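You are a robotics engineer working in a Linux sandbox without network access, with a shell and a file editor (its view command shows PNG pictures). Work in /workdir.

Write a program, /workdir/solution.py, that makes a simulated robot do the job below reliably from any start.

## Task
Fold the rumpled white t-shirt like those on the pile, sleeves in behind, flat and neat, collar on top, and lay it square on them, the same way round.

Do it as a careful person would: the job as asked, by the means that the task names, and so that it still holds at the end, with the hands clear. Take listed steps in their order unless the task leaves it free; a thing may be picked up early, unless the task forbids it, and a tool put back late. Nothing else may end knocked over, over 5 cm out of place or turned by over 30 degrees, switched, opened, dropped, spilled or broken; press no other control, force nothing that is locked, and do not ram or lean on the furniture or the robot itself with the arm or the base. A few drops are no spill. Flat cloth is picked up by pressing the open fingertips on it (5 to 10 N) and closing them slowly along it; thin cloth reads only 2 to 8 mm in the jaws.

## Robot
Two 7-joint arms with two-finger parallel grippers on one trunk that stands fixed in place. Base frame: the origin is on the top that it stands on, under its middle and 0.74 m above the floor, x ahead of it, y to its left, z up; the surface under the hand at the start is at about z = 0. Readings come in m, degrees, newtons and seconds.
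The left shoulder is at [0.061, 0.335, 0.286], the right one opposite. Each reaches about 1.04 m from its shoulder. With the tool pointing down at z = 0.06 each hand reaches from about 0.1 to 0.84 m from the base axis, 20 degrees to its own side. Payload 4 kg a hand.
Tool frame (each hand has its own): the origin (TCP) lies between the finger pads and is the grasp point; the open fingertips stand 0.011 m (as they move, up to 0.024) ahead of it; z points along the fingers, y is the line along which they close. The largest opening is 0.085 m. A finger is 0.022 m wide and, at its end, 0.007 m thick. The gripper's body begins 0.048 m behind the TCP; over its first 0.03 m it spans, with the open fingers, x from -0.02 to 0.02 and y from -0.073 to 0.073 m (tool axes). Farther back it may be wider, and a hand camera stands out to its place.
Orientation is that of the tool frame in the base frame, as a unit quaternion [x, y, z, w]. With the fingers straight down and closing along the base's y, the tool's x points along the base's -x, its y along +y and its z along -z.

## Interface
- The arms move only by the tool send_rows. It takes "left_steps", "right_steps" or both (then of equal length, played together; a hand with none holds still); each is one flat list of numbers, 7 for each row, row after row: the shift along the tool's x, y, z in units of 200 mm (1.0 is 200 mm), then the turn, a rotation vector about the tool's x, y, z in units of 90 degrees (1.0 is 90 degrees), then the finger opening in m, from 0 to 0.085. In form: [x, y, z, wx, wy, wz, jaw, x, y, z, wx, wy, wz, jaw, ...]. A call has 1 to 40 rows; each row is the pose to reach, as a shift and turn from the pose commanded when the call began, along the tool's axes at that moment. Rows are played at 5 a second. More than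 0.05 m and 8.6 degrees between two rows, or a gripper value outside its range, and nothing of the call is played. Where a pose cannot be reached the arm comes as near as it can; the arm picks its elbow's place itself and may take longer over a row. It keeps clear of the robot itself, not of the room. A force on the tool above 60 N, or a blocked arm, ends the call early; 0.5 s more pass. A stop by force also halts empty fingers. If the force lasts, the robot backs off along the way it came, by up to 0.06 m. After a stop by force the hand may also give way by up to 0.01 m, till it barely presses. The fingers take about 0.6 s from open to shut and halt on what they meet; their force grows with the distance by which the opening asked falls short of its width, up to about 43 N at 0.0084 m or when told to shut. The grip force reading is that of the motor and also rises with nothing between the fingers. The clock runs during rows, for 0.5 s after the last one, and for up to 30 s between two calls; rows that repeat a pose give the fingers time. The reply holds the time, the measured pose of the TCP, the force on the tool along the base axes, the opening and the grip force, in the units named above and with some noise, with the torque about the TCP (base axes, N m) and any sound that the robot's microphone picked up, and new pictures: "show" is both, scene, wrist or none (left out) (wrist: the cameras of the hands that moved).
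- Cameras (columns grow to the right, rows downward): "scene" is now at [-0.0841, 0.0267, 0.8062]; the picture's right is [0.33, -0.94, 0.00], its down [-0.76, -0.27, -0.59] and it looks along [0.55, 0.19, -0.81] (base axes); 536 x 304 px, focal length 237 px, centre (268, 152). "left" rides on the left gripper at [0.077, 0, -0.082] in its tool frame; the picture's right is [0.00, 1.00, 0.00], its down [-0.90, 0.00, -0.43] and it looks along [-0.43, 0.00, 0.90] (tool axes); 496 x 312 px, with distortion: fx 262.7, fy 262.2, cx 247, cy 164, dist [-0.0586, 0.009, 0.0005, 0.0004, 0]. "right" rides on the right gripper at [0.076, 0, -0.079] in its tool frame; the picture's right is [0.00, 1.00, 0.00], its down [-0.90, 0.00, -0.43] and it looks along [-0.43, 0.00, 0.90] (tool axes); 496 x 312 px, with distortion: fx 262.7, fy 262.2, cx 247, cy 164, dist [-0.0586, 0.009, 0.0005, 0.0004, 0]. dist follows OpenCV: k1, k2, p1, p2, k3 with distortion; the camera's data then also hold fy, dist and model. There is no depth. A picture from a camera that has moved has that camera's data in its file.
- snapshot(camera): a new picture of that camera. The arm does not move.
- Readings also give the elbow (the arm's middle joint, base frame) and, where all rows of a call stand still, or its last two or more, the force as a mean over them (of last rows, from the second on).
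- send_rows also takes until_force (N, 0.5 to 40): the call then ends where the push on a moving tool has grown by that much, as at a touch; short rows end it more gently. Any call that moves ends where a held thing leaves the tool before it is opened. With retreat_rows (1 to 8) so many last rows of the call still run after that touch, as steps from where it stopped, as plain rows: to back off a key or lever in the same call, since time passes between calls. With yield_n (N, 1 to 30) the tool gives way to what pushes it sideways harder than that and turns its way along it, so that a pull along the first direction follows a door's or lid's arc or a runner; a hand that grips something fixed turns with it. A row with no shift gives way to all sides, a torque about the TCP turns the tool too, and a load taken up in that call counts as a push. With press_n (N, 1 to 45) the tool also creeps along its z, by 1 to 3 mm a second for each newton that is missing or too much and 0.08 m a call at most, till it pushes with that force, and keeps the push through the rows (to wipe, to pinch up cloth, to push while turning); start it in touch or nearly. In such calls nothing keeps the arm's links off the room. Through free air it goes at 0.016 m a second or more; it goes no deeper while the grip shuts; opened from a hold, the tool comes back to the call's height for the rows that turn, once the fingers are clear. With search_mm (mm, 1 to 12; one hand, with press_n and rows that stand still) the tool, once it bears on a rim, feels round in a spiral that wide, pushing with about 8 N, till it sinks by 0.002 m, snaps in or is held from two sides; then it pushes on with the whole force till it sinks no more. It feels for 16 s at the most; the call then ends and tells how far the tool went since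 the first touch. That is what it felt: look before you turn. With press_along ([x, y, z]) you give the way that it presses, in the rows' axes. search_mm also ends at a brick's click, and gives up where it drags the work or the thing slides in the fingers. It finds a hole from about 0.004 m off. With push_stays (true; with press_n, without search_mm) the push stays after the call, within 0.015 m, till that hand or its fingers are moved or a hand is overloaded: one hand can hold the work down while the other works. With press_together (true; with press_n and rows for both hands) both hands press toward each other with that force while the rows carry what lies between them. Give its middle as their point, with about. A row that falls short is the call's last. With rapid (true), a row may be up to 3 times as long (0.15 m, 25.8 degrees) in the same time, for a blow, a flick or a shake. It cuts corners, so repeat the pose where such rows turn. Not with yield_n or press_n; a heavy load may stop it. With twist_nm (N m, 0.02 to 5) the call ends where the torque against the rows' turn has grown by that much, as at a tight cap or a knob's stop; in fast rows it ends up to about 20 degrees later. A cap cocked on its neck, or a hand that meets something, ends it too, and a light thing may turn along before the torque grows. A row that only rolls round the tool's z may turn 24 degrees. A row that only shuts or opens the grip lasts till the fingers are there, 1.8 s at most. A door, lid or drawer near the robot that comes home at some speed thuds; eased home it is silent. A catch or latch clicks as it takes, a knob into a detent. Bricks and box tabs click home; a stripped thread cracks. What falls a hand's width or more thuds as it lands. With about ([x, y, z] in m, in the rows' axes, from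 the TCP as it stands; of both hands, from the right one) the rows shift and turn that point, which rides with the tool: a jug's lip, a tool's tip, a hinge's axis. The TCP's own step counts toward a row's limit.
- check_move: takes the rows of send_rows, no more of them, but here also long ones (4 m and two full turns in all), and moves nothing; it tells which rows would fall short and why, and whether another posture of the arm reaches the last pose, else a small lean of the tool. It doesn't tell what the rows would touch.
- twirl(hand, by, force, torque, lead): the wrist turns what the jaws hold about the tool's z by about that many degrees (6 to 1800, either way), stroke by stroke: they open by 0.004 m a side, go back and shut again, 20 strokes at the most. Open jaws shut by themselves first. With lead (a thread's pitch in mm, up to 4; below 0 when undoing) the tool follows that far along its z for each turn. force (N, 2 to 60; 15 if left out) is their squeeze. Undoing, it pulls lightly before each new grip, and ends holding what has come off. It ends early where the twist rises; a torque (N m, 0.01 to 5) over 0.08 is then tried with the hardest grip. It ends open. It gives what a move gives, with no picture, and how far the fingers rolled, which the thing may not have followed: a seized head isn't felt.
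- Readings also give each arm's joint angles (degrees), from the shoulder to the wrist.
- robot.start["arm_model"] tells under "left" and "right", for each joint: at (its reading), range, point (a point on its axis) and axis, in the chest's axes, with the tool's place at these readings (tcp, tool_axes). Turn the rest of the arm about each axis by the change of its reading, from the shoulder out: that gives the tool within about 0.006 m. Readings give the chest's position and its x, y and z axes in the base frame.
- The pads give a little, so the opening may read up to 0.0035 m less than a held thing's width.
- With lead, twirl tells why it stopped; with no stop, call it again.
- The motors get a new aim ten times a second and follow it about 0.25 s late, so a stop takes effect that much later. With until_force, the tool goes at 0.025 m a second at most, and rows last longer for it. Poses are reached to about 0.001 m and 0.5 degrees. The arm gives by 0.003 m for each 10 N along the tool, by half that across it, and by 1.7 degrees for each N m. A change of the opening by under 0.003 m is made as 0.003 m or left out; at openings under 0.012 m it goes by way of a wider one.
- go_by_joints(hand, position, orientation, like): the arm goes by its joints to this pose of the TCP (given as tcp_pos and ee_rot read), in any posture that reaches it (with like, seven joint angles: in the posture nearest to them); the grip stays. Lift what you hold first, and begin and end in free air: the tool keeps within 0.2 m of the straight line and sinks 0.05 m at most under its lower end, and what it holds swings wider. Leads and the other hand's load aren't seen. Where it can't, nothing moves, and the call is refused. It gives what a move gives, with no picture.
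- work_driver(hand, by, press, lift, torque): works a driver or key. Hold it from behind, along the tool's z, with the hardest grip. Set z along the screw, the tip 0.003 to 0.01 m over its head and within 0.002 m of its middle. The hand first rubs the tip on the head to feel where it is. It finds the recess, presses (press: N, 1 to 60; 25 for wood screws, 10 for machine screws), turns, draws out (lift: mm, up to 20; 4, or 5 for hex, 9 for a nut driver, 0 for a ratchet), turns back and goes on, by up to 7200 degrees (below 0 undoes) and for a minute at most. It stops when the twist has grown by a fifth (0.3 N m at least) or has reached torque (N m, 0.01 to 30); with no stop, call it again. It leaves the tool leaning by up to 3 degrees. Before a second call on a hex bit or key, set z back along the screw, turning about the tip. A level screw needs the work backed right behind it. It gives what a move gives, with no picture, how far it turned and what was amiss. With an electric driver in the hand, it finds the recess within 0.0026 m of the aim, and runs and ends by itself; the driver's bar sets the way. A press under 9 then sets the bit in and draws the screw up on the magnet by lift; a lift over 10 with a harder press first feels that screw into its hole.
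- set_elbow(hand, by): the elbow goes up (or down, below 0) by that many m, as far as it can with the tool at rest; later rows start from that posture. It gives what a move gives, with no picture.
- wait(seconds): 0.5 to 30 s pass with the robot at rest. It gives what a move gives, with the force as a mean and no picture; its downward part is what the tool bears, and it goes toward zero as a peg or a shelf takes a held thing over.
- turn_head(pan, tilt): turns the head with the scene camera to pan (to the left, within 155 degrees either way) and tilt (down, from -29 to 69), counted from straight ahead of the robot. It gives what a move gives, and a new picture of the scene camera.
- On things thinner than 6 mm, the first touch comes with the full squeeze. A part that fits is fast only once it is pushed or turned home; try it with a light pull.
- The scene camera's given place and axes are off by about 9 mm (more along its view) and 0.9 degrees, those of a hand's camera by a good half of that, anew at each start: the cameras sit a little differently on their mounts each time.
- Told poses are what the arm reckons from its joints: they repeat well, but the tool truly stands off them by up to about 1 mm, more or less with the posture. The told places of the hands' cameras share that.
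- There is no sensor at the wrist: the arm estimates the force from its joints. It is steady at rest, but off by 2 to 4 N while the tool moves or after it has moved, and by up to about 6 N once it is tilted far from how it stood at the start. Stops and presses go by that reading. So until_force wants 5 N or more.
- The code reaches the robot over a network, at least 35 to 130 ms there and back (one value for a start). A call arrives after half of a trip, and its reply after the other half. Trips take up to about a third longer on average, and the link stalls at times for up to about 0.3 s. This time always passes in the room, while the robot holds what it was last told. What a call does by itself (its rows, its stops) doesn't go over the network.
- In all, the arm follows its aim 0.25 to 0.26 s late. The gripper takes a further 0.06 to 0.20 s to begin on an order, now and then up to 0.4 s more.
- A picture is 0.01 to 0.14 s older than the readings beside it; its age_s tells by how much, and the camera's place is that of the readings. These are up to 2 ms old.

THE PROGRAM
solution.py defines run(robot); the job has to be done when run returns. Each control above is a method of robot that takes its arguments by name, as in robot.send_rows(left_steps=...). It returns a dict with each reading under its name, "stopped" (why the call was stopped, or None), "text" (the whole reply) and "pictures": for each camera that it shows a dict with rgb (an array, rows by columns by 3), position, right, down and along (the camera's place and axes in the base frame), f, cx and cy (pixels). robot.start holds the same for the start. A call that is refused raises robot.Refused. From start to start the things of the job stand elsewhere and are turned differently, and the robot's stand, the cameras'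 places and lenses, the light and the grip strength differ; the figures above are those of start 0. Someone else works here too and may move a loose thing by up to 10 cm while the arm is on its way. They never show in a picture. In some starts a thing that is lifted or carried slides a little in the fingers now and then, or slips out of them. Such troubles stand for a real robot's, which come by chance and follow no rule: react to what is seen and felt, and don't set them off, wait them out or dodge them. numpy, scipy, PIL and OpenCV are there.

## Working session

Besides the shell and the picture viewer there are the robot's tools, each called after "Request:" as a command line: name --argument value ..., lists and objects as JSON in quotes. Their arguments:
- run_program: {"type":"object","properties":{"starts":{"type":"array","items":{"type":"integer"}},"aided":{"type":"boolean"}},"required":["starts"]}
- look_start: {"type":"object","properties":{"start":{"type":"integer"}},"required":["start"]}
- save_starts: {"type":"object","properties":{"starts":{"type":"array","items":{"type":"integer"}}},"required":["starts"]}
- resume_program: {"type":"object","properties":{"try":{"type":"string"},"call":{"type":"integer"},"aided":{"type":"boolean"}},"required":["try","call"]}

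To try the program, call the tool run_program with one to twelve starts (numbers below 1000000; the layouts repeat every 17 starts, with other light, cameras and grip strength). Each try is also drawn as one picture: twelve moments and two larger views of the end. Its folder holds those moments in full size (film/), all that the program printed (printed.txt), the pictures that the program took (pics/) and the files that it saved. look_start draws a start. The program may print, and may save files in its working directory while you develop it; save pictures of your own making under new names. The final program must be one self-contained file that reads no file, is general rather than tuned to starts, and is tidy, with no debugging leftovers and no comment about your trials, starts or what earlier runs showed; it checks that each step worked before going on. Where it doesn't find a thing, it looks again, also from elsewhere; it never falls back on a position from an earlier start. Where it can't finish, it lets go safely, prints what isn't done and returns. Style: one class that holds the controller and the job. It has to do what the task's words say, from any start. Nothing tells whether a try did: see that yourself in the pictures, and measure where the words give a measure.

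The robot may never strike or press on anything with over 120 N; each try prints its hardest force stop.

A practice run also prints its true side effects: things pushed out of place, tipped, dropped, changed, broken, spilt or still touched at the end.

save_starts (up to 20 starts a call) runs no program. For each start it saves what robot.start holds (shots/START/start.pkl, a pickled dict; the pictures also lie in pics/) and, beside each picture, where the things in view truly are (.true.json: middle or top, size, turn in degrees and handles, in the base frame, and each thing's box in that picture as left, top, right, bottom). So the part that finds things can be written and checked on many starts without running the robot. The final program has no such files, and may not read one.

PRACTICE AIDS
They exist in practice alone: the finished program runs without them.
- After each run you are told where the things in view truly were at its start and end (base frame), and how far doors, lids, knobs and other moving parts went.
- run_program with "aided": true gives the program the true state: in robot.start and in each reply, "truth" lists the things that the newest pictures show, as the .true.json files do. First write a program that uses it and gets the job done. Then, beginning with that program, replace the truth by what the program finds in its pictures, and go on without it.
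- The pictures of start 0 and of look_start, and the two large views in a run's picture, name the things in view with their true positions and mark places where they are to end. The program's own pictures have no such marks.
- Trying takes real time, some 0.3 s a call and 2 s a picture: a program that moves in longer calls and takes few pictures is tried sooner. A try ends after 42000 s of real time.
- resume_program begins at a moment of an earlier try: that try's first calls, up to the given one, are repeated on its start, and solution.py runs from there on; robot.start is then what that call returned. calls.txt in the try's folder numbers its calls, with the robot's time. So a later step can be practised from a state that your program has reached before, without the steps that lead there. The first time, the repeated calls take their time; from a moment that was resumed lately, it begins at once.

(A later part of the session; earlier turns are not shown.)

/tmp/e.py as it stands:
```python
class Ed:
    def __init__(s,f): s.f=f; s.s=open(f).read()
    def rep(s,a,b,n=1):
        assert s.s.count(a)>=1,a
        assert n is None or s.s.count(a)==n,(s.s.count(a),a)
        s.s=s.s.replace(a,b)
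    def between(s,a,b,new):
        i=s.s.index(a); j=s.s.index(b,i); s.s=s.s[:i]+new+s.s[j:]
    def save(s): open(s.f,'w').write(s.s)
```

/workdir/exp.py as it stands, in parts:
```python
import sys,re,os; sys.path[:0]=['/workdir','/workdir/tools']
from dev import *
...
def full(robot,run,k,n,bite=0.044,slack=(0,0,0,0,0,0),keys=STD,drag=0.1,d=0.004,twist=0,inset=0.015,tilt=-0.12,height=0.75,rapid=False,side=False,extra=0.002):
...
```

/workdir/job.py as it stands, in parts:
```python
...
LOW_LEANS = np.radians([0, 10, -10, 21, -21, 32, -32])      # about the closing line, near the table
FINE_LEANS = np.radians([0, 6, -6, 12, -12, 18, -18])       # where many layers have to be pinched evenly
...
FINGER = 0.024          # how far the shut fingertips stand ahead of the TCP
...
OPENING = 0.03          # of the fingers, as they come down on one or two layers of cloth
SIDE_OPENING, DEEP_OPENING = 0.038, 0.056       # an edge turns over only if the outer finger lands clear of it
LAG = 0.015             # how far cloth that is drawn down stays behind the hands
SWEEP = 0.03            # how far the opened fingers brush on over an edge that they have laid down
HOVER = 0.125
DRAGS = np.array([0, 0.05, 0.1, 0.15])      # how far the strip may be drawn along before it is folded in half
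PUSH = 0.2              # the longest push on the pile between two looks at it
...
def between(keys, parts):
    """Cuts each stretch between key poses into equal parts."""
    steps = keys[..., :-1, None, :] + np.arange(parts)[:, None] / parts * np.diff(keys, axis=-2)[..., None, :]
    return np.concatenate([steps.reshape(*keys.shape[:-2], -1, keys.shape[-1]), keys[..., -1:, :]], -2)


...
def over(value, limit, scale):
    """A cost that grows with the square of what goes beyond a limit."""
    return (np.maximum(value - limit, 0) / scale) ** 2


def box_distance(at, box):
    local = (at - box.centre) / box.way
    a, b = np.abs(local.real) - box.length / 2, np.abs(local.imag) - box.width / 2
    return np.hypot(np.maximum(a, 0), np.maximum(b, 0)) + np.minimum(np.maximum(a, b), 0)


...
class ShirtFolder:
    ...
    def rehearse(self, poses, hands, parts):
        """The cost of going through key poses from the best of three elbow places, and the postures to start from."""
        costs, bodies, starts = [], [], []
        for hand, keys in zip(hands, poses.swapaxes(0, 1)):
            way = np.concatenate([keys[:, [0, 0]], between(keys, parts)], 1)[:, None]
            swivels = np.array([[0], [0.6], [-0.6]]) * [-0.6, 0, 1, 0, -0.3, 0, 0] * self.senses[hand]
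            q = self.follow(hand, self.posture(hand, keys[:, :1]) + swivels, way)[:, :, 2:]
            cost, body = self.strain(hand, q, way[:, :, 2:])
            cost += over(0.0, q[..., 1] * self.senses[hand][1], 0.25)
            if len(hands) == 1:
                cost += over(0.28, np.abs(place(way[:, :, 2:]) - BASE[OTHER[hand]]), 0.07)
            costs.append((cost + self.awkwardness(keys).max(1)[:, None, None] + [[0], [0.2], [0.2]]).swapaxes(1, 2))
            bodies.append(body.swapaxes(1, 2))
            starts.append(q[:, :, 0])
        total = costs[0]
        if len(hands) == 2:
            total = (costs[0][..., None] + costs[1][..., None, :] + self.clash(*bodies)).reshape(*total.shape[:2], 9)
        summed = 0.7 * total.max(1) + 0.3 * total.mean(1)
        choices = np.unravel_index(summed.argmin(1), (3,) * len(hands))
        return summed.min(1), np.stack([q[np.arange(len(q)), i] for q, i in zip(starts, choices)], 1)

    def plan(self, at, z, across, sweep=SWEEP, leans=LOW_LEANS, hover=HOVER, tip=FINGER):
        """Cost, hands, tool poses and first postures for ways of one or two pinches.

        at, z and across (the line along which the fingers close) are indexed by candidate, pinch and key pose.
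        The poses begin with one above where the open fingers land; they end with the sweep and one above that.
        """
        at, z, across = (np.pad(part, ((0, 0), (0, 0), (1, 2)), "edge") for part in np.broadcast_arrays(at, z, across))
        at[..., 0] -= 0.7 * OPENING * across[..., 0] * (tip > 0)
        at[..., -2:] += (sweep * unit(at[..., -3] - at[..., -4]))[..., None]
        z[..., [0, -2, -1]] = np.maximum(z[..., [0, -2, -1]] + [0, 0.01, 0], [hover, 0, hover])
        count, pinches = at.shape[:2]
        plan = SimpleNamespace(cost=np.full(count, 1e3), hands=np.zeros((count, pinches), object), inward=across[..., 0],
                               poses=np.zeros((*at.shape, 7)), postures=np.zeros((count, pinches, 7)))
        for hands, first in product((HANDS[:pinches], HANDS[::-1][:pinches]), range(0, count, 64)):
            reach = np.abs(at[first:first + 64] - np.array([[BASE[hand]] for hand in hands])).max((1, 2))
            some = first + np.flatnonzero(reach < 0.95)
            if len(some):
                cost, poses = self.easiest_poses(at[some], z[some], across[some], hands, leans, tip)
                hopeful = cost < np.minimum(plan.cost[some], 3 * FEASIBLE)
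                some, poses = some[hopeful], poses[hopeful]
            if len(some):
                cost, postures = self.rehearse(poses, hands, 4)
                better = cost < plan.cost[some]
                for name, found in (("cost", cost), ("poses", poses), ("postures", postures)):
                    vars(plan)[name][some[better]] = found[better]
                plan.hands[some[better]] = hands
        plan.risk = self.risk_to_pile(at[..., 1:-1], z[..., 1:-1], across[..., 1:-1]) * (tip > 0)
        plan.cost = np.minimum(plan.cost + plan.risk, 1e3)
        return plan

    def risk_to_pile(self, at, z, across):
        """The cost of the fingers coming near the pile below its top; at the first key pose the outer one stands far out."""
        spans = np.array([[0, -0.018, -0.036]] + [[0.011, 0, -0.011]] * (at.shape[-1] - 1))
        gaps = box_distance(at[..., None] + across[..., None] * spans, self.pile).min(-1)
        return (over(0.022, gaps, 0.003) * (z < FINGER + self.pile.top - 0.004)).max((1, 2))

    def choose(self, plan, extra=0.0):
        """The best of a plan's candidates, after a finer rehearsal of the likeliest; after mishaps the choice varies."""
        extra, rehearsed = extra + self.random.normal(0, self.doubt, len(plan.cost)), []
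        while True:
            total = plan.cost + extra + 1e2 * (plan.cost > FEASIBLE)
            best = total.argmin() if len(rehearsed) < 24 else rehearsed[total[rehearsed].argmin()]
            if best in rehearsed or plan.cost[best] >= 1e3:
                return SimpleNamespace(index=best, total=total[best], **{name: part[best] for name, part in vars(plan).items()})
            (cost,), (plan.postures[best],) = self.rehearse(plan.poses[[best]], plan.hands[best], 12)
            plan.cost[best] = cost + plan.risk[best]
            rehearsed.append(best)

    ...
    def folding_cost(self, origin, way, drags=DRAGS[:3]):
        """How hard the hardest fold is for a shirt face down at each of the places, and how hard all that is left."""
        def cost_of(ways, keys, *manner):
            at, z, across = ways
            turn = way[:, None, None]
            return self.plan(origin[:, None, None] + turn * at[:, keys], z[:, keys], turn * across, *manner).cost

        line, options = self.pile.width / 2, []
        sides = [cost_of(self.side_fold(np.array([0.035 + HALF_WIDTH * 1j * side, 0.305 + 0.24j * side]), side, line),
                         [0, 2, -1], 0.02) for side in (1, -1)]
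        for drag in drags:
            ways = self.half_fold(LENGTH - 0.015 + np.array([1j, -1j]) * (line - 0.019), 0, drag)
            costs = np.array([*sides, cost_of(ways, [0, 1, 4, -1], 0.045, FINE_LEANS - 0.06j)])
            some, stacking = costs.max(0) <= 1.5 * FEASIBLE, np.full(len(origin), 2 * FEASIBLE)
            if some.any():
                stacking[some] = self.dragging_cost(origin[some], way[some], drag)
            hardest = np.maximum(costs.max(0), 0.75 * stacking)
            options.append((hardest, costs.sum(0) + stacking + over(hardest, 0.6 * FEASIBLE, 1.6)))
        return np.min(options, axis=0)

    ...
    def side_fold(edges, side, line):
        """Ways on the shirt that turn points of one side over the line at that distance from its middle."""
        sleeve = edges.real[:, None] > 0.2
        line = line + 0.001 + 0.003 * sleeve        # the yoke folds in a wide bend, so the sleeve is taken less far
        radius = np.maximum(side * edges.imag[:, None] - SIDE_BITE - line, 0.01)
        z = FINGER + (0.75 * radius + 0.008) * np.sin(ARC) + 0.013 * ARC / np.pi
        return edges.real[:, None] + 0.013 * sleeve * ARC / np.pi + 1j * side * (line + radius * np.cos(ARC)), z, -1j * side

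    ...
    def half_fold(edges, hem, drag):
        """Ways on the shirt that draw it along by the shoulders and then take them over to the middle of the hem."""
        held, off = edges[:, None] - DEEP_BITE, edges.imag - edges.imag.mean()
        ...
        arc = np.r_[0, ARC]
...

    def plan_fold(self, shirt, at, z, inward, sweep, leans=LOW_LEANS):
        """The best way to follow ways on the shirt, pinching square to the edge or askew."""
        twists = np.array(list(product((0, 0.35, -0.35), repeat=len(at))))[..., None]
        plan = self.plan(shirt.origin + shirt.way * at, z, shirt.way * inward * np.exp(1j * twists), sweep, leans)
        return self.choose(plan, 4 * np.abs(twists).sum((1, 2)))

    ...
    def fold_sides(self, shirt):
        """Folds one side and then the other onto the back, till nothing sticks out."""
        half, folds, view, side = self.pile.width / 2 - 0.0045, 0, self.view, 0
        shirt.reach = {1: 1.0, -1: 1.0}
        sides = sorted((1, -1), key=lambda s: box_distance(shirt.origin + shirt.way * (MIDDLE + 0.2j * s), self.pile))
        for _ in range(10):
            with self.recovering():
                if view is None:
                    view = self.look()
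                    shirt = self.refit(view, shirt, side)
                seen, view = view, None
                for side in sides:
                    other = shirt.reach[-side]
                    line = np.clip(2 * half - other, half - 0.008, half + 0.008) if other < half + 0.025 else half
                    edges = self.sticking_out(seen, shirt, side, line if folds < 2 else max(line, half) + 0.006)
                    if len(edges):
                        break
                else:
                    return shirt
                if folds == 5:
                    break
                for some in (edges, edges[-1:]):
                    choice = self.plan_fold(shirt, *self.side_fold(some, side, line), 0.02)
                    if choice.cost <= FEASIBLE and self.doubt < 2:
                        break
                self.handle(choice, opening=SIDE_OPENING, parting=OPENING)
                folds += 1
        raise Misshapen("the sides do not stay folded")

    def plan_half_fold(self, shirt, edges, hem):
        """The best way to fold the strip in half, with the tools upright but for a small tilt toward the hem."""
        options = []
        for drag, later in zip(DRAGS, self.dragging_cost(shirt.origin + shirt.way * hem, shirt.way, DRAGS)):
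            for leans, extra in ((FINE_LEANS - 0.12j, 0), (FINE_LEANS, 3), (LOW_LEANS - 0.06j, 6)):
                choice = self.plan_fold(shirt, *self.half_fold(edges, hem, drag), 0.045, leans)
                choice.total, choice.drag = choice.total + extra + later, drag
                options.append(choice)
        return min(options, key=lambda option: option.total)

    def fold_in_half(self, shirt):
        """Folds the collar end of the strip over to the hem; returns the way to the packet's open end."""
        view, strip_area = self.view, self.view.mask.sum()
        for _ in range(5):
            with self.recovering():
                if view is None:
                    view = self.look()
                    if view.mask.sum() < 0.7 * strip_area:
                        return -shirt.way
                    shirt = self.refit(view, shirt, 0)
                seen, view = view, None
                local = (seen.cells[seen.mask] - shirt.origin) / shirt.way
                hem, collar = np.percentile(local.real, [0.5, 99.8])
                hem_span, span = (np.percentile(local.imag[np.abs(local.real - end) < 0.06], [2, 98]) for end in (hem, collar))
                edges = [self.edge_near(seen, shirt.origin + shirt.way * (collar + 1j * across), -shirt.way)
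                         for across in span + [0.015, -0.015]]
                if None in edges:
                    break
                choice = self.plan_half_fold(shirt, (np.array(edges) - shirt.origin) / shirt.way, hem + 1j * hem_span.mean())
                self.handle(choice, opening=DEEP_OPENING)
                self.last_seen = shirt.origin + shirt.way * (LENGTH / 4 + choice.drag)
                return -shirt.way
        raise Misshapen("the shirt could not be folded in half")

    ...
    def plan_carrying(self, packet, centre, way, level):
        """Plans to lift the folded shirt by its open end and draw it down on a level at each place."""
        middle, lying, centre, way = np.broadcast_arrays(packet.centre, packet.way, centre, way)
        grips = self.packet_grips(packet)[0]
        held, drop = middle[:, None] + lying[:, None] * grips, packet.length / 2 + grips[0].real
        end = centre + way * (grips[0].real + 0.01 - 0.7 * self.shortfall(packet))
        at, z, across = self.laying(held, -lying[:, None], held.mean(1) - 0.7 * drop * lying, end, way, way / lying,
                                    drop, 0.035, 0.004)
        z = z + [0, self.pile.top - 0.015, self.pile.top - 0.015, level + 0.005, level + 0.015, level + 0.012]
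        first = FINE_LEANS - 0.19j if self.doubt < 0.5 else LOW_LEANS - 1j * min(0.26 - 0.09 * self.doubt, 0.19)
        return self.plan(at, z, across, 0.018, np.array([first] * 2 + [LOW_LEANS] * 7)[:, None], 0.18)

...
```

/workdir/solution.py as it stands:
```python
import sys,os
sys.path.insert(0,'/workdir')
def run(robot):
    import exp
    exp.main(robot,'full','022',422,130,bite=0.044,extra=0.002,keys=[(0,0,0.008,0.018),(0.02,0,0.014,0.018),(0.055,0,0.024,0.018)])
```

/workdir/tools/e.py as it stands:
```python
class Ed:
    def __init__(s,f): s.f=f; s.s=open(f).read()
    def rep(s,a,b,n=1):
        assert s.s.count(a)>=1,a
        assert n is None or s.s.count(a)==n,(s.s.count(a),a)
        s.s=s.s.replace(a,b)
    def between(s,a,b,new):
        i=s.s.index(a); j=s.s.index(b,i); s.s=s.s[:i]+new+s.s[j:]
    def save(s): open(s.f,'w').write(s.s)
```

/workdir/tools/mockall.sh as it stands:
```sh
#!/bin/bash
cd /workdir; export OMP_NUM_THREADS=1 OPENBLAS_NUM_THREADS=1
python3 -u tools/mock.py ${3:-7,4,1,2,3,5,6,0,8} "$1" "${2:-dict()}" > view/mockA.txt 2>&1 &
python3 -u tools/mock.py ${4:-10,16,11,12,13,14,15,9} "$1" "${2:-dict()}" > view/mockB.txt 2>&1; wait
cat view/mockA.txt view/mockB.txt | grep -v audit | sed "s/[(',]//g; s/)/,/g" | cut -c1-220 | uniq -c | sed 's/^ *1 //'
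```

```bash
cd /workdir && grep -a "HANDLE fold_in_half" runs/022_start41[45]/log.txt view/mock[67]D1.txt | cut -c1-190; grep -a "audit \['go'" runs/022_start*/log.txt | awk '{split($6,a,"@"); split($8,b,"@"); if (a[1]>8||b[1]>8) print}' | cut -c1-150
```

```text
runs/022_start414/log.txt:HANDLE fold_in_half cost 1.0 total 8.2 {'left': ['(0.411,0.223)', 0, '(0.319,-0.054)', 0, 0], 'right': ['(0.272,0.272)', 0, '(0.172,-0.004)', 0, 0]}
runs/022_start414/log.txt:HANDLE fold_in_half cost 7.1 total 14.5 {'left': ['(0.264,0.335)', 18, '(0.481,0.124)', 0, 6], 'right': ['(0.166,0.222)', 6, '(0.376,0.010)', 0, 12]}
runs/022_start415/log.txt:HANDLE fold_in_half cost 5.9 total 14.1 {'right': ['(0.494,0.210)', 13, '(0.213,0.018)', 0, 19], 'left': ['(0.416,0.343)', 9, '(0.132,0.151)', 0, 19]}
runs/022_start415/log.txt:HANDLE fold_in_half cost 3.4 total 12.7 {'left': ['(0.398,0.227)', 6, '(0.342,0.003)', 0, 0], 'right': ['(0.267,0.272)', 0, '(0.201,0.039)', 0, 6]}
runs/022_start415/log.txt:HANDLE fold_in_half cost 4.6 total 9.9 {'left': ['(0.292,0.326)', 19, '(0.492,0.120)', 0, 9], 'right': ['(0.193,0.214)', 13, '(0.380,0.010)', 0, 6]}
view/mock6D1.txt:HANDLE fold_in_half cost 9.7 total 16.9 {'right': ['(0.076,0.071)', 18, '(0.356,0.267)', 0, 6], 'left': ['(0.168,-0.059)', 12, '(0.448,0.136)', 0, 6]}
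view/mock7D1.txt:HANDLE fold_in_half cost 9.7 total 17.6 {'right': ['(0.076,0.071)', 18, '(0.356,0.267)', 0, 6], 'left': ['(0.168,-0.059)', 12, '(0.448,0.136)', 0, 6]}
runs/022_start409/log.txt:   audit ['go', 'pinch', 'handle']: left 0.0@10 right 3.7@0 clash 0.0@0 of 11
runs/022_start409/log.txt:   audit ['go', 'pinch', 'handle']: left 1.1@7 right 6.0@0 clash 0.0@0 of 11
runs/022_start409/log.txt:   audit ['go', 'pinch', 'handle']: left 0.0@0 right 5.3@0 clash 0.0@0 of 11
runs/022_start409/log.txt:   audit ['go', 'pinch', 'handle']: left 1.3@6 right 2.8@6 clash 0.1@12 of 15
runs/022_start409/log.txt:   audit ['go', 'pinch', 'handle']: left 0.1@3 right 4.6@0 clash 0.0@0 of 11
runs/022_start409/log.txt:   audit ['go', 'pinch', 'handle']: left 0.0@0 right 4.9@0 clash 0.0@0 of 11
runs/022_start409/log.txt:   audit ['go', 'pinch', 'handle']: left 0.0@0 right 2.4@0 clash 0.0@0 of 11
runs/022_start409/log.txt:   audit ['go', 'pinch', 'handle']: left 0.0@0 right 4.6@0 clash 0.0@0 of 11
runs/022_start409/log.txt:   audit ['go', 'pinch', 'handle']: left 0.0@0 right 4.6@0 clash 0.0@0 of 11
runs/022_start409/log.txt:   audit ['go', 'pinch', 'handle']: left 5.1@6 right 4.2@6 clash 0.1@13 of 15
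runs/022_start412/log.txt:   audit ['go', 'pinch', 'handle']: left 5.6@3 right 0.2@7 clash 0.0@4 of 11
runs/022_start412/log.txt:   audit ['go', 'pinch', 'handle']: left 4.9@6 right 6.6@5 clash 0.0@0 of 15
runs/022_start412/log.txt:   audit ['go', 'pinch', 'handle']: left 0.2@3 right 2.4@0 clash 1.9@4 of 11
runs/022_start412/log.txt:   audit ['go', 'pinch', 'handle']: left 2.9@3 right 0.7@7 clash 0.5@4 of 11
runs/022_start412/log.txt:   audit ['go', 'pinch', 'handle']: left 4.0@3 right 0.7@7 clash 0.0@0 of 11
runs/022_start412/log.txt:   audit ['go', 'pinch', 'handle']: left 0.6@6 right 3.5@5 clash 0.0@0 of 15
runs/022_start413/log.txt:   audit ['go', 'pinch', 'handle']: left 1.6@3 right 0.0@7 clash 0.0@0 of 11
runs/022_start413/log.txt:   audit ['go', 'pinch', 'handle']: left 2.2@0 right 7.0@0 clash 2.7@0 of 15
runs/022_start413/log.txt:   audit ['go', 'pinch', 'handle']: left 0.3@0 right 0.0@0 clash 2.1@0 of 11
runs/022_start414/log.txt:   audit ['go', 'pinch', 'handle']: left 0.0@0 right 0.0@0 clash 4.5@0 of 11
runs/022_start414/log.txt:   audit ['go', 'pinch', 'handle']: left 0.0@0 right 2.9@5 clash 0.0@0 of 12
runs/022_start414/log.txt:   audit ['go', 'pinch', 'handle']: left 4.6@1 right 0.0@0 clash 0.0@0 of 11
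runs/022_start414/log.txt:   audit ['go', 'pinch', 'handle']: left 0.0@0 right 4.8@5 clash 0.0@0 of 12
runs/022_start414/log.txt:   audit ['go', 'pinch', 'handle']: left 0.3@6 right 4.2@5 clash 4.2@12 of 16
runs/022_start414/log.txt:   audit ['go', 'pinch', 'handle']: left 0.0@0 right 5.8@0 clash 0.0@0 of 11
runs/022_start414/log.txt:   audit ['go', 'pinch', 'handle']: left 0.0@0 right 5.9@0 clash 0.0@0 of 11
runs/022_start414/log.txt:   audit ['go', 'pinch', 'handle']: left 0.0@0 right 1.8@4 clash 0.0@0 of 12
runs/022_start414/log.txt:   audit ['go', 'pinch', 'handle']: left 4.4@5 right 8.0@0 clash 0.0@0 of 12
runs/022_start414/log.txt:   audit ['go', 'pinch', 'handle']: left 0.0@0 right 5.8@0 clash 0.0@0 of 11
runs/022_start414/log.txt:   audit ['go', 'pinch', 'handle']: left 0.0@0 right 5.9@0 clash 0.0@0 of 11
runs/022_start414/log.txt:   audit ['go', 'pinch', 'handle']: left 0.0@0 right 3.3@3 clash 0.0@0 of 11
runs/022_start414/log.txt:   audit ['go', 'pinch', 'handle']: left 0.0@0 right 5.9@0 clash 0.0@0 of 11
runs/022_start414/log.txt:   audit ['go', 'pinch', 'handle']: left 0.0@0 right 4.8@5 clash 0.0@0 of 12
runs/022_start414/log.txt:   audit ['go', 'pinch', 'handle']: left 0.0@7 right 2.0@0 clash 0.0@0 of 11
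runs/022_start414/log.txt:   audit ['go', 'pinch', 'handle']: left 2.1@3 right 4.5@0 clash 0.0@9 of 13
runs/022_start414/log.txt:   audit ['go', 'pinch', 'handle']: left 0.9@6 right 2.3@3 clash 0.1@14 of 16
runs/022_start415/log.txt:   audit ['go', 'pinch', 'handle']: left 0.0@0 right 5.9@0 clash 0.0@0 of 11
runs/022_start415/log.txt:   audit ['go', 'pinch', 'handle']: left 0.0@0 right 2.3@4 clash 0.0@0 of 12
runs/022_start415/log.txt:   audit ['go', 'pinch', 'handle']: left 8.8@5 right 2.2@4 clash 0.0@0 of 12
runs/022_start415/log.txt:   audit ['go', 'pinch', 'handle']: left 0.0@0 right 0.6@0 clash 2.9@15 of 17
runs/022_start415/log.txt:   audit ['go', 'pinch', 'handle']: left 0.0@0 right 5.9@0 clash 0.0@0 of 11
runs/022_start415/log.txt:   audit ['go', 'pinch', 'handle']: left 0.0@0 right 6.0@0 clash 0.0@0 of 11
runs/022_start415/log.txt:   audit ['go', 'pinch', 'handle']: left 0.2@7 right 5.9@0 clash 0.0@0 of 11
runs/022_start415/log.txt:   audit ['go', 'pinch', 'handle']: left 0.0@0 right 5.9@0 clash 0.0@0 of 11
runs/022_start415/log.txt:   audit ['go', 'pinch', 'handle']: left 0.1@7 right 5.9@0 clash 0.0@0 of 11
runs/022_start415/log.txt:   audit ['go', 'pinch', 'handle']: left 0.0@0 right 2.0@3 clash 0.0@0 of 11
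runs/022_start415/log.txt:   audit ['go', 'pinch', 'handle']: left 0.0@0 right 2.9@2 clash 0.0@0 of 12
runs/022_start415/log.txt:   audit ['go', 'pinch', 'handle']: left 1.1@1 right 2.4@3 clash 1.7@4 of 11
runs/022_start415/log.txt:   audit ['go', 'pinch', 'handle']: left 0.0@0 right 6.0@0 clash 0.0@0 of 11
runs/022_start415/log.txt:   audit ['go', 'pinch', 'handle']: left 0.0@0 right 3.7@3 clash 0.0@0 of 11
runs/022_start415/log.txt:   audit ['go', 'pinch', 'handle']: left 0.0@0 right 6.0@0 clash 0.0@0 of 11
runs/022_start415/log.txt:   audit ['go', 'pinch', 'handle']: left 2.0@7 right 0.1@0 clash 0.0@0 of 11
runs/022_start415/log.txt:   audit ['go', 'pinch', 'handle']: left 0.0@0 right 5.9@0 clash 0.0@0 of 11
runs/022_start415/log.txt:   audit ['go', 'pinch', 'handle']: left 0.0@7 right 6.0@0 clash 0.0@0 of 11
runs/022_start416/log.txt:   audit ['go', 'pinch', 'handle']: left 3.9@0 right 0.0@0 clash 0.0@0 of 15
runs/022_start416/log.txt:   audit ['go', 'pinch', 'handle']: left 8.8@1 right 0.0@0 clash 0.0@0 of 12
runs/022_start416/log.txt:   audit ['go', 'pinch', 'handle']: left 0.0@0 right 0.0@0 clash 1.7@9 of 11
runs/022_start418/log.txt:   audit ['go', 'pinch', 'handle']: left 0.0@0 right 2.7@5 clash 0.0@0 of 15
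runs/022_start418/log.txt:   audit ['go', 'pinch', 'handle']: left 2.3@0 right 0.0@0 clash 0.6@7 of 11
runs/022_start418/log.txt:   audit ['go', 'pinch', 'handle']: left 3.6@3 right 1.5@7 clash 0.0@0 of 11
runs/022_start418/log.txt:   audit ['go', 'pinch', 'handle']: left 2.0@1 right 2.4@5 clash 0.0@0 of 15
runs/022_start420/log.txt:   audit ['go', 'pinch', 'handle']: left 0.0@0 right 2.4@2 clash 0.0@0 of 11
runs/022_start421/log.txt:   audit ['go', 'pinch', 'handle']: left 0.0@0 right 1.6@0 clash 0.0@0 of 11
runs/022_start421/log.txt:   audit ['go', 'pinch', 'handle']: left 0.0@0 right 1.6@3 clash 0.0@0 of 11
runs/022_start421/log.txt:   audit ['go', 'pinch', 'handle']: left 0.0@0 right 7.8@0 clash 0.0@0 of 11
runs/022_start421/log.txt:   audit ['go', 'pinch', 'handle']: left 0.0@0 right 3.0@0 clash 0.1@12 of 15
runs/022_start421/log.txt:   audit ['go', 'pinch', 'handle']: left 5.4@4 right 0.0@0 clash 0.0@0 of 11
runs/022_start421/log.txt:   audit ['go', 'pinch', 'handle']: left 0.0@0 right 0.0@0 clash 1.7@0 of 11
runs/022_start421/log.txt:   audit ['go', 'pinch', 'handle']: left 0.0@0 right 0.0@0 clash 2.4@10 of 13
runs/022_start422/log.txt:   audit ['go', 'pinch', 'handle']: left 0.0@0 right 1.9@0 clash 0.0@0 of 11
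runs/022_start422/log.txt:   audit ['go', 'pinch', 'handle']: left 0.0@0 right 2.5@0 clash 0.0@0 of 11
runs/022_start422/log.txt:   audit ['go', 'pinch', 'handle']: left 0.0@0 right 2.7@0 clash 0.0@0 of 11
runs/022_start422/log.txt:   audit ['go', 'pinch', 'handle']: left 5.6@6 right 0.9@0 clash 0.0@0 of 15
runs/022_start422/log.txt:   audit ['go', 'pinch', 'handle']: left 0.0@0 right 2.3@0 clash 0.0@0 of 11
runs/022_start422/log.txt:   audit ['go', 'pinch', 'handle']: left 0.0@0 right 5.8@0 clash 0.0@0 of 11
runs/022_start422/log.txt:   audit ['go', 'pinch', 'handle']: left 0.0@0 right 2.6@0 clash 0.0@0 of 11
runs/022_start422/log.txt:   audit ['go', 'pinch', 'handle']: left 0.0@0 right 2.0@0 clash 0.0@0 of 11
runs/022_start422/log.txt:   audit ['go', 'pinch', 'handle']: left 0.0@0 right 5.9@0 clash 0.0@0 of 11
runs/022_start422/log.txt:   audit ['go', 'pinch', 'handle']: left 0.0@0 right 2.4@0 clash 0.0@0 of 11
runs/022_start422/log.txt:   audit ['go', 'pinch', 'handle']: left 0.0@0 right 5.9@0 clash 0.0@0 of 11
runs/022_start422/log.txt:   audit ['go', 'pinch', 'handle']: left 0.2@3 right 2.7@0 clash 0.0@0 of 11
runs/022_start422/log.txt:   audit ['go', 'pinch', 'handle']: left 0.0@0 right 8.0@0 clash 0.0@0 of 11
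runs/022_start422/log.txt:   audit ['go', 'pinch', 'handle']: left 0.0@0 right 7.9@0 clash 0.0@0 of 11
runs/022_start424/log.txt:   audit ['go', 'pinch', 'handle']: left 0.0@0 right 0.0@0 clash 3.2@6 of 11
runs/022_start424/log.txt:   audit ['go', 'pinch', 'handle']: left 5.1@6 right 4.4@5 clash 0.0@0 of 15
runs/022_start424/log.txt:   audit ['go', 'pinch', 'handle']: left 5.2@3 right 0.2@3 clash 0.0@0 of 11
runs/022_start424/log.txt:   audit ['go', 'pinch', 'handle']: left 2.7@3 right 0.0@0 clash 0.0@0 of 11
runs/022_start424/log.txt:   audit ['go', 'pinch', 'handle']: left 4.1@4 right 0.7@7 clash 0.0@4 of 11
runs/022_start424/log.txt:   audit ['go', 'pinch', 'handle']: left 3.1@3 right 0.5@7 clash 0.1@4 of 11
runs/022_start424/log.txt:   audit ['go', 'pinch', 'handle']: left 3.8@6 right 3.3@5 clash 0.0@0 of 16
```

```bash
cd /workdir && python3 - <<'EOF'
import sys; sys.path.insert(0,'/workdir/tools')
from e import Ed
e=Ed('/workdir/job.py')
e.rep("hover=HOVER, tip=FINGER):\n        \"\"\"Cost, hands","hover=HOVER, tip=FINGER, opening=OPENING):\n        \"\"\"Cost, hands")
e.rep("at[..., 0] -= 0.7 * OPENING * across[..., 0] * (tip > 0)","at[..., 0] -= opening / 2 * across[..., 0] * (tip > 0)")
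e.rep("        plan.risk = self.risk_to_pile(at[..., 1:-1], z[..., 1:-1], across[..., 1:-1]) * (tip > 0)\n",
      "        z[..., 0] = z[..., 1]\n        plan.risk = self.risk_to_pile(at, z, across, opening) * (tip > 0)\n")
e.between("    def risk_to_pile","    def choose",'''    def risk_to_pile(self, at, z, across, opening):
        """The cost of the fingers coming near the pile below its top; at the first key pose they stand so far open."""
        spans = np.r_[opening, np.full(at.shape[-1] - 1, OPENING)][:, None] / 2 - 0.004
        gaps = box_distance(at[..., None] + across[..., None] * spans * [-1, 0, 1], self.pile).min(-1)
        return (over(0.022, gaps, 0.003) * (z < FINGER + self.pile.top - 0.004)).max((1, 2))

''')
e.rep('''            way = np.concatenate([keys[:, [0, 0]], between(keys, parts)], 1)[:, None]
''','''            landing = np.where(np.arange(7) == 2, keys[:, 1:2], keys[:, :1])
            way = np.concatenate([keys[:, [0, 0]], between(np.concatenate([keys[:, :1], landing], 1), parts),
                                  between(keys[:, 1:], parts)], 1)[:, None]
''')
e.rep("def cost_of(ways, keys, *manner):","def cost_of(ways, keys, **manner):")
e.rep("turn * across, *manner).cost","turn * across, **manner).cost")
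e.rep("[0, 2, -1], 0.02) for side in (1, -1)]","[0, 2, -1], **SIDEWAYS) for side in (1, -1)]")
e.rep("cost_of(ways, [0, 1, 4, -1], 0.045, FINE_LEANS - 0.06j)","cost_of(ways, [0, 1, 4, -1], leans=FINE_LEANS - 0.06j, **LENGTHWAYS)")
e.rep("def plan_fold(self, shirt, at, z, inward, sweep, leans=LOW_LEANS):","def plan_fold(self, shirt, at, z, inward, **manner):")
e.rep("np.exp(1j * twists), sweep, leans)","np.exp(1j * twists), **manner)")
e.rep("*self.side_fold(some, side, line), 0.02)","*self.side_fold(some, side, line), **SIDEWAYS)")
e.rep("*self.half_fold(edges, hem, drag), 0.045, leans)","*self.half_fold(edges, hem, drag), leans=leans, **LENGTHWAYS)")
e.rep("opening=SIDE_OPENING, parting","opening=SIDEWAYS[\"opening\"], parting")
e.rep("opening=DEEP_OPENING)","opening=LENGTHWAYS[\"opening\"])")
e.rep("SIDE_OPENING, DEEP_OPENING = 0.038, 0.056       # an edge turns over only if the outer finger lands clear of it\n","")
e.rep("HOVER = 0.125\n","# In a fold the edge turns over only if the outer finger has landed clear of it.\nSIDEWAYS, LENGTHWAYS = {\"sweep\": 0.02, \"opening\": 0.038}, {\"sweep\": 0.045, \"opening\": 0.056}\nHOVER = 0.125\n")
e.rep("[LOW_LEANS] * 7)[:, None], 0.18)","[LOW_LEANS] * 7)[:, None], 0.18, opening=0.054)")
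e.save()
EOF
sed -n 103,108p job.py; time tools/mockall.sh "[('D',1)]" "dict(fault=0)" 4,8,6,7,5,11 16,10,13,14,15,12
```

```text
def between(keys, parts):
    """Cuts each stretch between key poses into equal parts."""
    steps = keys[..., :-1, None, :] + np.arange(parts)[:, None] / parts * np.diff(keys, axis=-2)[..., None, :]
    return np.concatenate([steps.reshape(*keys.shape[:-2], -1, keys.shape[-1]), keys[..., -1:, :]], -2)
costs [_out 1.8, n_up 10.9, _out 2.4, n_up 10.9, down 7.5, down 3.8, down 6.8, ides 2.8, ides 3.4, half 2.0, PUSH 0.0, PUSH 0.0, arry 2.3, PUSH 1.6, PUSH 1.8,]
== 4 D 1 cpu 74 sim 440 active 116 carries 11 max 8.8
costs [_out 0.4, n_up 2.8, down 9.7, down 5.1, ides 0.0, ides 6.9, half 4.8, arry 4.6,]
== 8 D 1 cpu 58 sim 296 active 82 carries 8 max 9.5
costs [_out 0.5, n_up 8.4, down 9.6, down 9.5, down 5.9, ides 3.0, ides 0.8, half 11.7, PUSH 0.0, PUSH 0.0, arry 2.7, PUSH 1.7, PUSH 1.6,]
== 6 D 1 cpu 68 sim 513 active 93 carries 9 max 11.7
costs [_out 0.5, n_up 5.6, down 8.5, down 6.5, down 4.2, ides 4.6, ides 0.0, half 3.0, PUSH 0.1, PUSH 0.0, arry 3.8, PUSH 4.8, PUSH 1.6,]
== 7 D 1 cpu 63 sim 480 active 93 carries 9 max 10.1
costs [_out 0.3, n_up 0.5, down 7.6, down 4.6, ides 0.0, ides 4.1, half 5.0, arry 8.0,]
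== 5 D 1 cpu 59 sim 277 active 79 carries 8 max 10.5
costs [_out 0.4, n_up 2.2, down 2.1, down 3.7, ides 0.4, ides 0.1, half 2.8, PUSH 0.0, arry 1.5, PUSH 1.6,]
== 11 D 1 cpu 66 sim 341 active 81 carries 8 max 3.8
costs [_out 0.5, n_up 7.5, down 9.1, down 7.5, down 6.9, ides 1.6, ides 4.3, half 0.7, arry 1.6,]
== 16 D 1 cpu 59 sim 310 active 90 carries 9 max 9.0
costs [_out 1.8, n_up 6.7, _out 1.8, n_up 6.7, down 8.1, down 5.2, ides 1.8, ides 7.6, half 1.1, arry 2.6,]
== 10 D 1 cpu 69 sim 351 active 104 carries 10 max 7.3
costs [_out 0.5, n_up 0.6, down 11.4, ides 1.8, ides 0.4, half 4.8, PUSH 0.0, PUSH 0.0, arry 4.1, PUSH 2.4, PUSH 1.6,]
== 13 D 1 cpu 63 sim 355 active 69 carries 7 max 12.2
costs [_out 0.3, n_up 7.9, down 8.4, down 3.9, ides 0.8, ides 9.1, half 0.7, PUSH 0.0, PUSH 0.0, arry 5.5, PUSH 2.0,]
== 14 D 1 cpu 61 sim 367 active 80 carries 8 max 9.6
costs [_out 0.5, n_up 1.0, down 11.4, ides 0.4, ides 0.3, half 4.7, PUSH 0.0, PUSH 0.0, arry 4.1, PUSH 2.7, PUSH 1.6,]
== 15 D 1 cpu 64 sim 363 active 68 carries 7 max 12.2
costs [_out 0.2, n_up 0.1, down 8.3, down 5.8, down 6.2, ides 2.8, ides 5.0, half 0.8, arry 2.6,]
== 12 D 1 cpu 66 sim 326 active 93 carries 9 max 8.8
real	6m28.001s
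user	11m14.916s
sys	1m25.759s
```

```bash
cd /workdir; ls; wc -l job.py solution.py dev.py; ls runs | tail -5; grep -n "    def \|^class \|^def " job.py
```

```text
__pycache__
dev.py
exp.py
job.py
lib.py
old_job1.py
old_job2.py
old_job3.py
old_job4.py
old_job5.py
old_job6.py
old_job6b.py
old_job7.py
old_job8.py
pics
runs
shots
solution.py
start0
tools
view
  1760 job.py
     5 solution.py
   202 dev.py
  1967 total
028_start422
029_start422
030_start422
031_start422
032_start422
67:def unit(v):
71:def dot(a, b):
75:def vector(at, z):
79:def place(v):
83:def pose(at, z, yaw, lean=0j, jaw=0.0):
87:def changed(p, shift=0j, z=None, jaw=None):
91:def tool_axes(p):
100:def rotation(p):
105:def between(keys, parts):
111:def combinations(*choices):
116:def over(value, limit, scale):
121:def box_distance(at, box):
127:def rim_of(box):
132:def grid(centre, half, cell=CELL):
137:def sample(image, cells, at, order=1):
145:def grown(mask, cells):
150:def groove_depth(shade):
155:def border(mask):
161:class Mishap(Exception):
165:class Misshapen(Exception):
169:class Stuck(Exception):
173:class ShirtFolder:
174:    def __init__(self, robot):
194:    def joints(self, hand):
197:    def pose_of(self, hand, yaw_near=0.0):
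204:    def chain(self, hand, q):
217:    def posture(self, hand, p):
227:        def on_forearm(v):
240:    def follow(self, hand, q, poses):
254:    def strain(self, hand, q, p=None):
273:    def bar(self, hand, q):
277:    def wall_gap(self, body):
287:    def distances(a, b):
291:    def clash(self, one, other):
301:    def rows_through(self, ways, step, turn=7.5):
313:    def steps_for(self, rows):
326:    def in_reach(self, ways):
337:    def rows_at_once(self, hand, poses):
346:    def move(self, ways, show=None, step=0.044):
372:    def rests(self, hand, step):
378:    def route(self, goals):
413:    def travel(self, goals):
429:    def parking(self, hand, other_postures, target):
442:    def room(self, at, with_pile=True):
451:    def easiest_poses(self, at, z, across, hands, leans, tip=0.0):
480:    def awkwardness(p):
484:    def rehearse(self, poses, hands, parts):
507:    def plan(self, at, z, across, sweep=SWEEP, leans=LOW_LEANS, hover=HOVER, tip=FINGER, opening=OPENING):
538:    def risk_to_pile(self, at, z, across, opening):
544:    def choose(self, plan, extra=0.0):
556:    def crowding(self, origin, way, points, margin=0.03):
561:    def placements(self, points, handled, count, margin=0.03):
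586:    def hiders(self, camera):
604:    def picture(self, camera):
610:    def flattened(picture, cells, z):
625:    def top_view(self, camera, cells, z=0.004, with_pile=True, bare=True):
655:    def merged(views):
663:    def blobs(view, least=0.004):
672:    def pan_round(self, pans):
680:    def warmth(rgb, bare):
686:    def find_table(self):
692:        def steps(way):
709:    def check_walls(self):
719:    def refine_edges(self, picture, cells, seen):
738:    def likely_places(self):
747:    def eye_pose(camera, height, heading, tilt=0.0):
753:    def viewpoint(self, hand, eye, target):
759:    def shoot_from(self, hand, goals):
763:    def watch(self, target, height, hands=HANDS):
779:    def calibrate(self, hand, target):
801:    def calibrate_cameras(self):
808:    def box_round(view, mask, way=None):
822:    def find_pile(self):
834:    def measure_pile(self, centre):
847:    def feel_pile(self):
861:    def box_in_view(self, hand, centre, z, way=None):
870:    def pile_in_view(self, hand, centre, top):
880:    def pile_has_moved(self):
897:    def height_from(self, one, other, cells, mask):
906:    def outlined(self, view, mask):
914:    def look(self, height=0.56, z=0.004):
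940:    def pattern_distance(self, at):
944:    def mirrored(at, normal, offset):
947:    def creased_distance(self, at, normal, offset):
952:    def list_creases(self):
962:    def fitted(view, distance, guess):
964:        def misses(p, at):
974:    def recognise(self, view):
994:    def flat_fit(self, view):
1005:    def edge_near(view, at, inward, limit=0.05):
1012:    def pairs_to_hold(self, view, fit):
1035:    def grips_on_outline(self, view):
1059:    def holds(self, hand):
1062:    def still_there(self, hand):
1075:    def pinching(p, inward, width, gap):
1082:    def approach(self, choice, opening):
1099:    def pinch(self, choice, gap, opening):
1103:        def go(*stages):
1118:    def handle(self, choice, gap=0.0005, opening=OPENING, parting=None, least=0.0):
1134:    def recovering(self):
1142:    def let_go(self):
1163:    def laying(held, inward, lifted, end, way, turn, drop, drag, stretch=0.0):
1175:    def draw_out(self, view, grips, level=0.0):
1197:    def far_ends(view, near):
1204:    def spreading_places(self):
1217:    def open_up(self, view, ends, inward):
1229:    def folding_cost(self, origin, way, drags=DRAGS[:3]):
1231:        def cost_of(ways, keys, **manner):
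1249:    def dragging_cost(self, origin, way, drag):
1258:    def shirt_points(self):
1262:    def places_to_lay(self, name):
1284:    def plan_laying(self, view, pairs, wanted):
1302:    def flaws(self, view, shirt):
1309:        def bare(part):
1324:    def spread_out(self):
1367:    def side_fold(edges, side, line):
1376:    def half_fold(edges, hem, drag):
1384:    def plan_fold(self, shirt, at, z, inward, **manner):
1390:    def sticking_out(self, view, shirt, side, line):
1404:    def refit(self, view, shirt, folded):
1406:        def distance(at, reach):
1420:    def fold_sides(self, shirt):
1449:    def plan_half_fold(self, shirt, edges, hem):
1459:    def fold_in_half(self, shirt):
1485:    def map_pushes(self):
1507:    def push_cost(shift, strain):
1513:    def blocking(self, cloth, spots):
1518:    def places_for_pile(self, cloth=NOTHING):
1525:    def plan_pushes(self, goals, way, cloth):
1541:    def push_pile(self, choice):
1555:    def slide_pile(self, goal, way, cloth):
1572:    def pile_astray(self):
1577:    def return_pile(self, cloth=NOTHING):
1581:    def packet(self, way):
1588:    def faults(self, box):
1609:    def shortfall(self, packet):
1613:    def insist_on(self, faults, leniency):
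1619:    def packet_grips(self, packet):
1624:    def plan_carrying(self, packet, centre, way, level):
1636:    def stacking_cost(self, centre, way):
1645:    def carry(self, packet, choice):
1649:    def put_aside(self, packet):
1658:    def stack(self, way):
1684:    def check_stack(self):
1699:    def take_off(self):
1715:    def survey(self):
1730:    def fold_and_stack(self):
1748:    def run(self):
1759:def run(robot):
```

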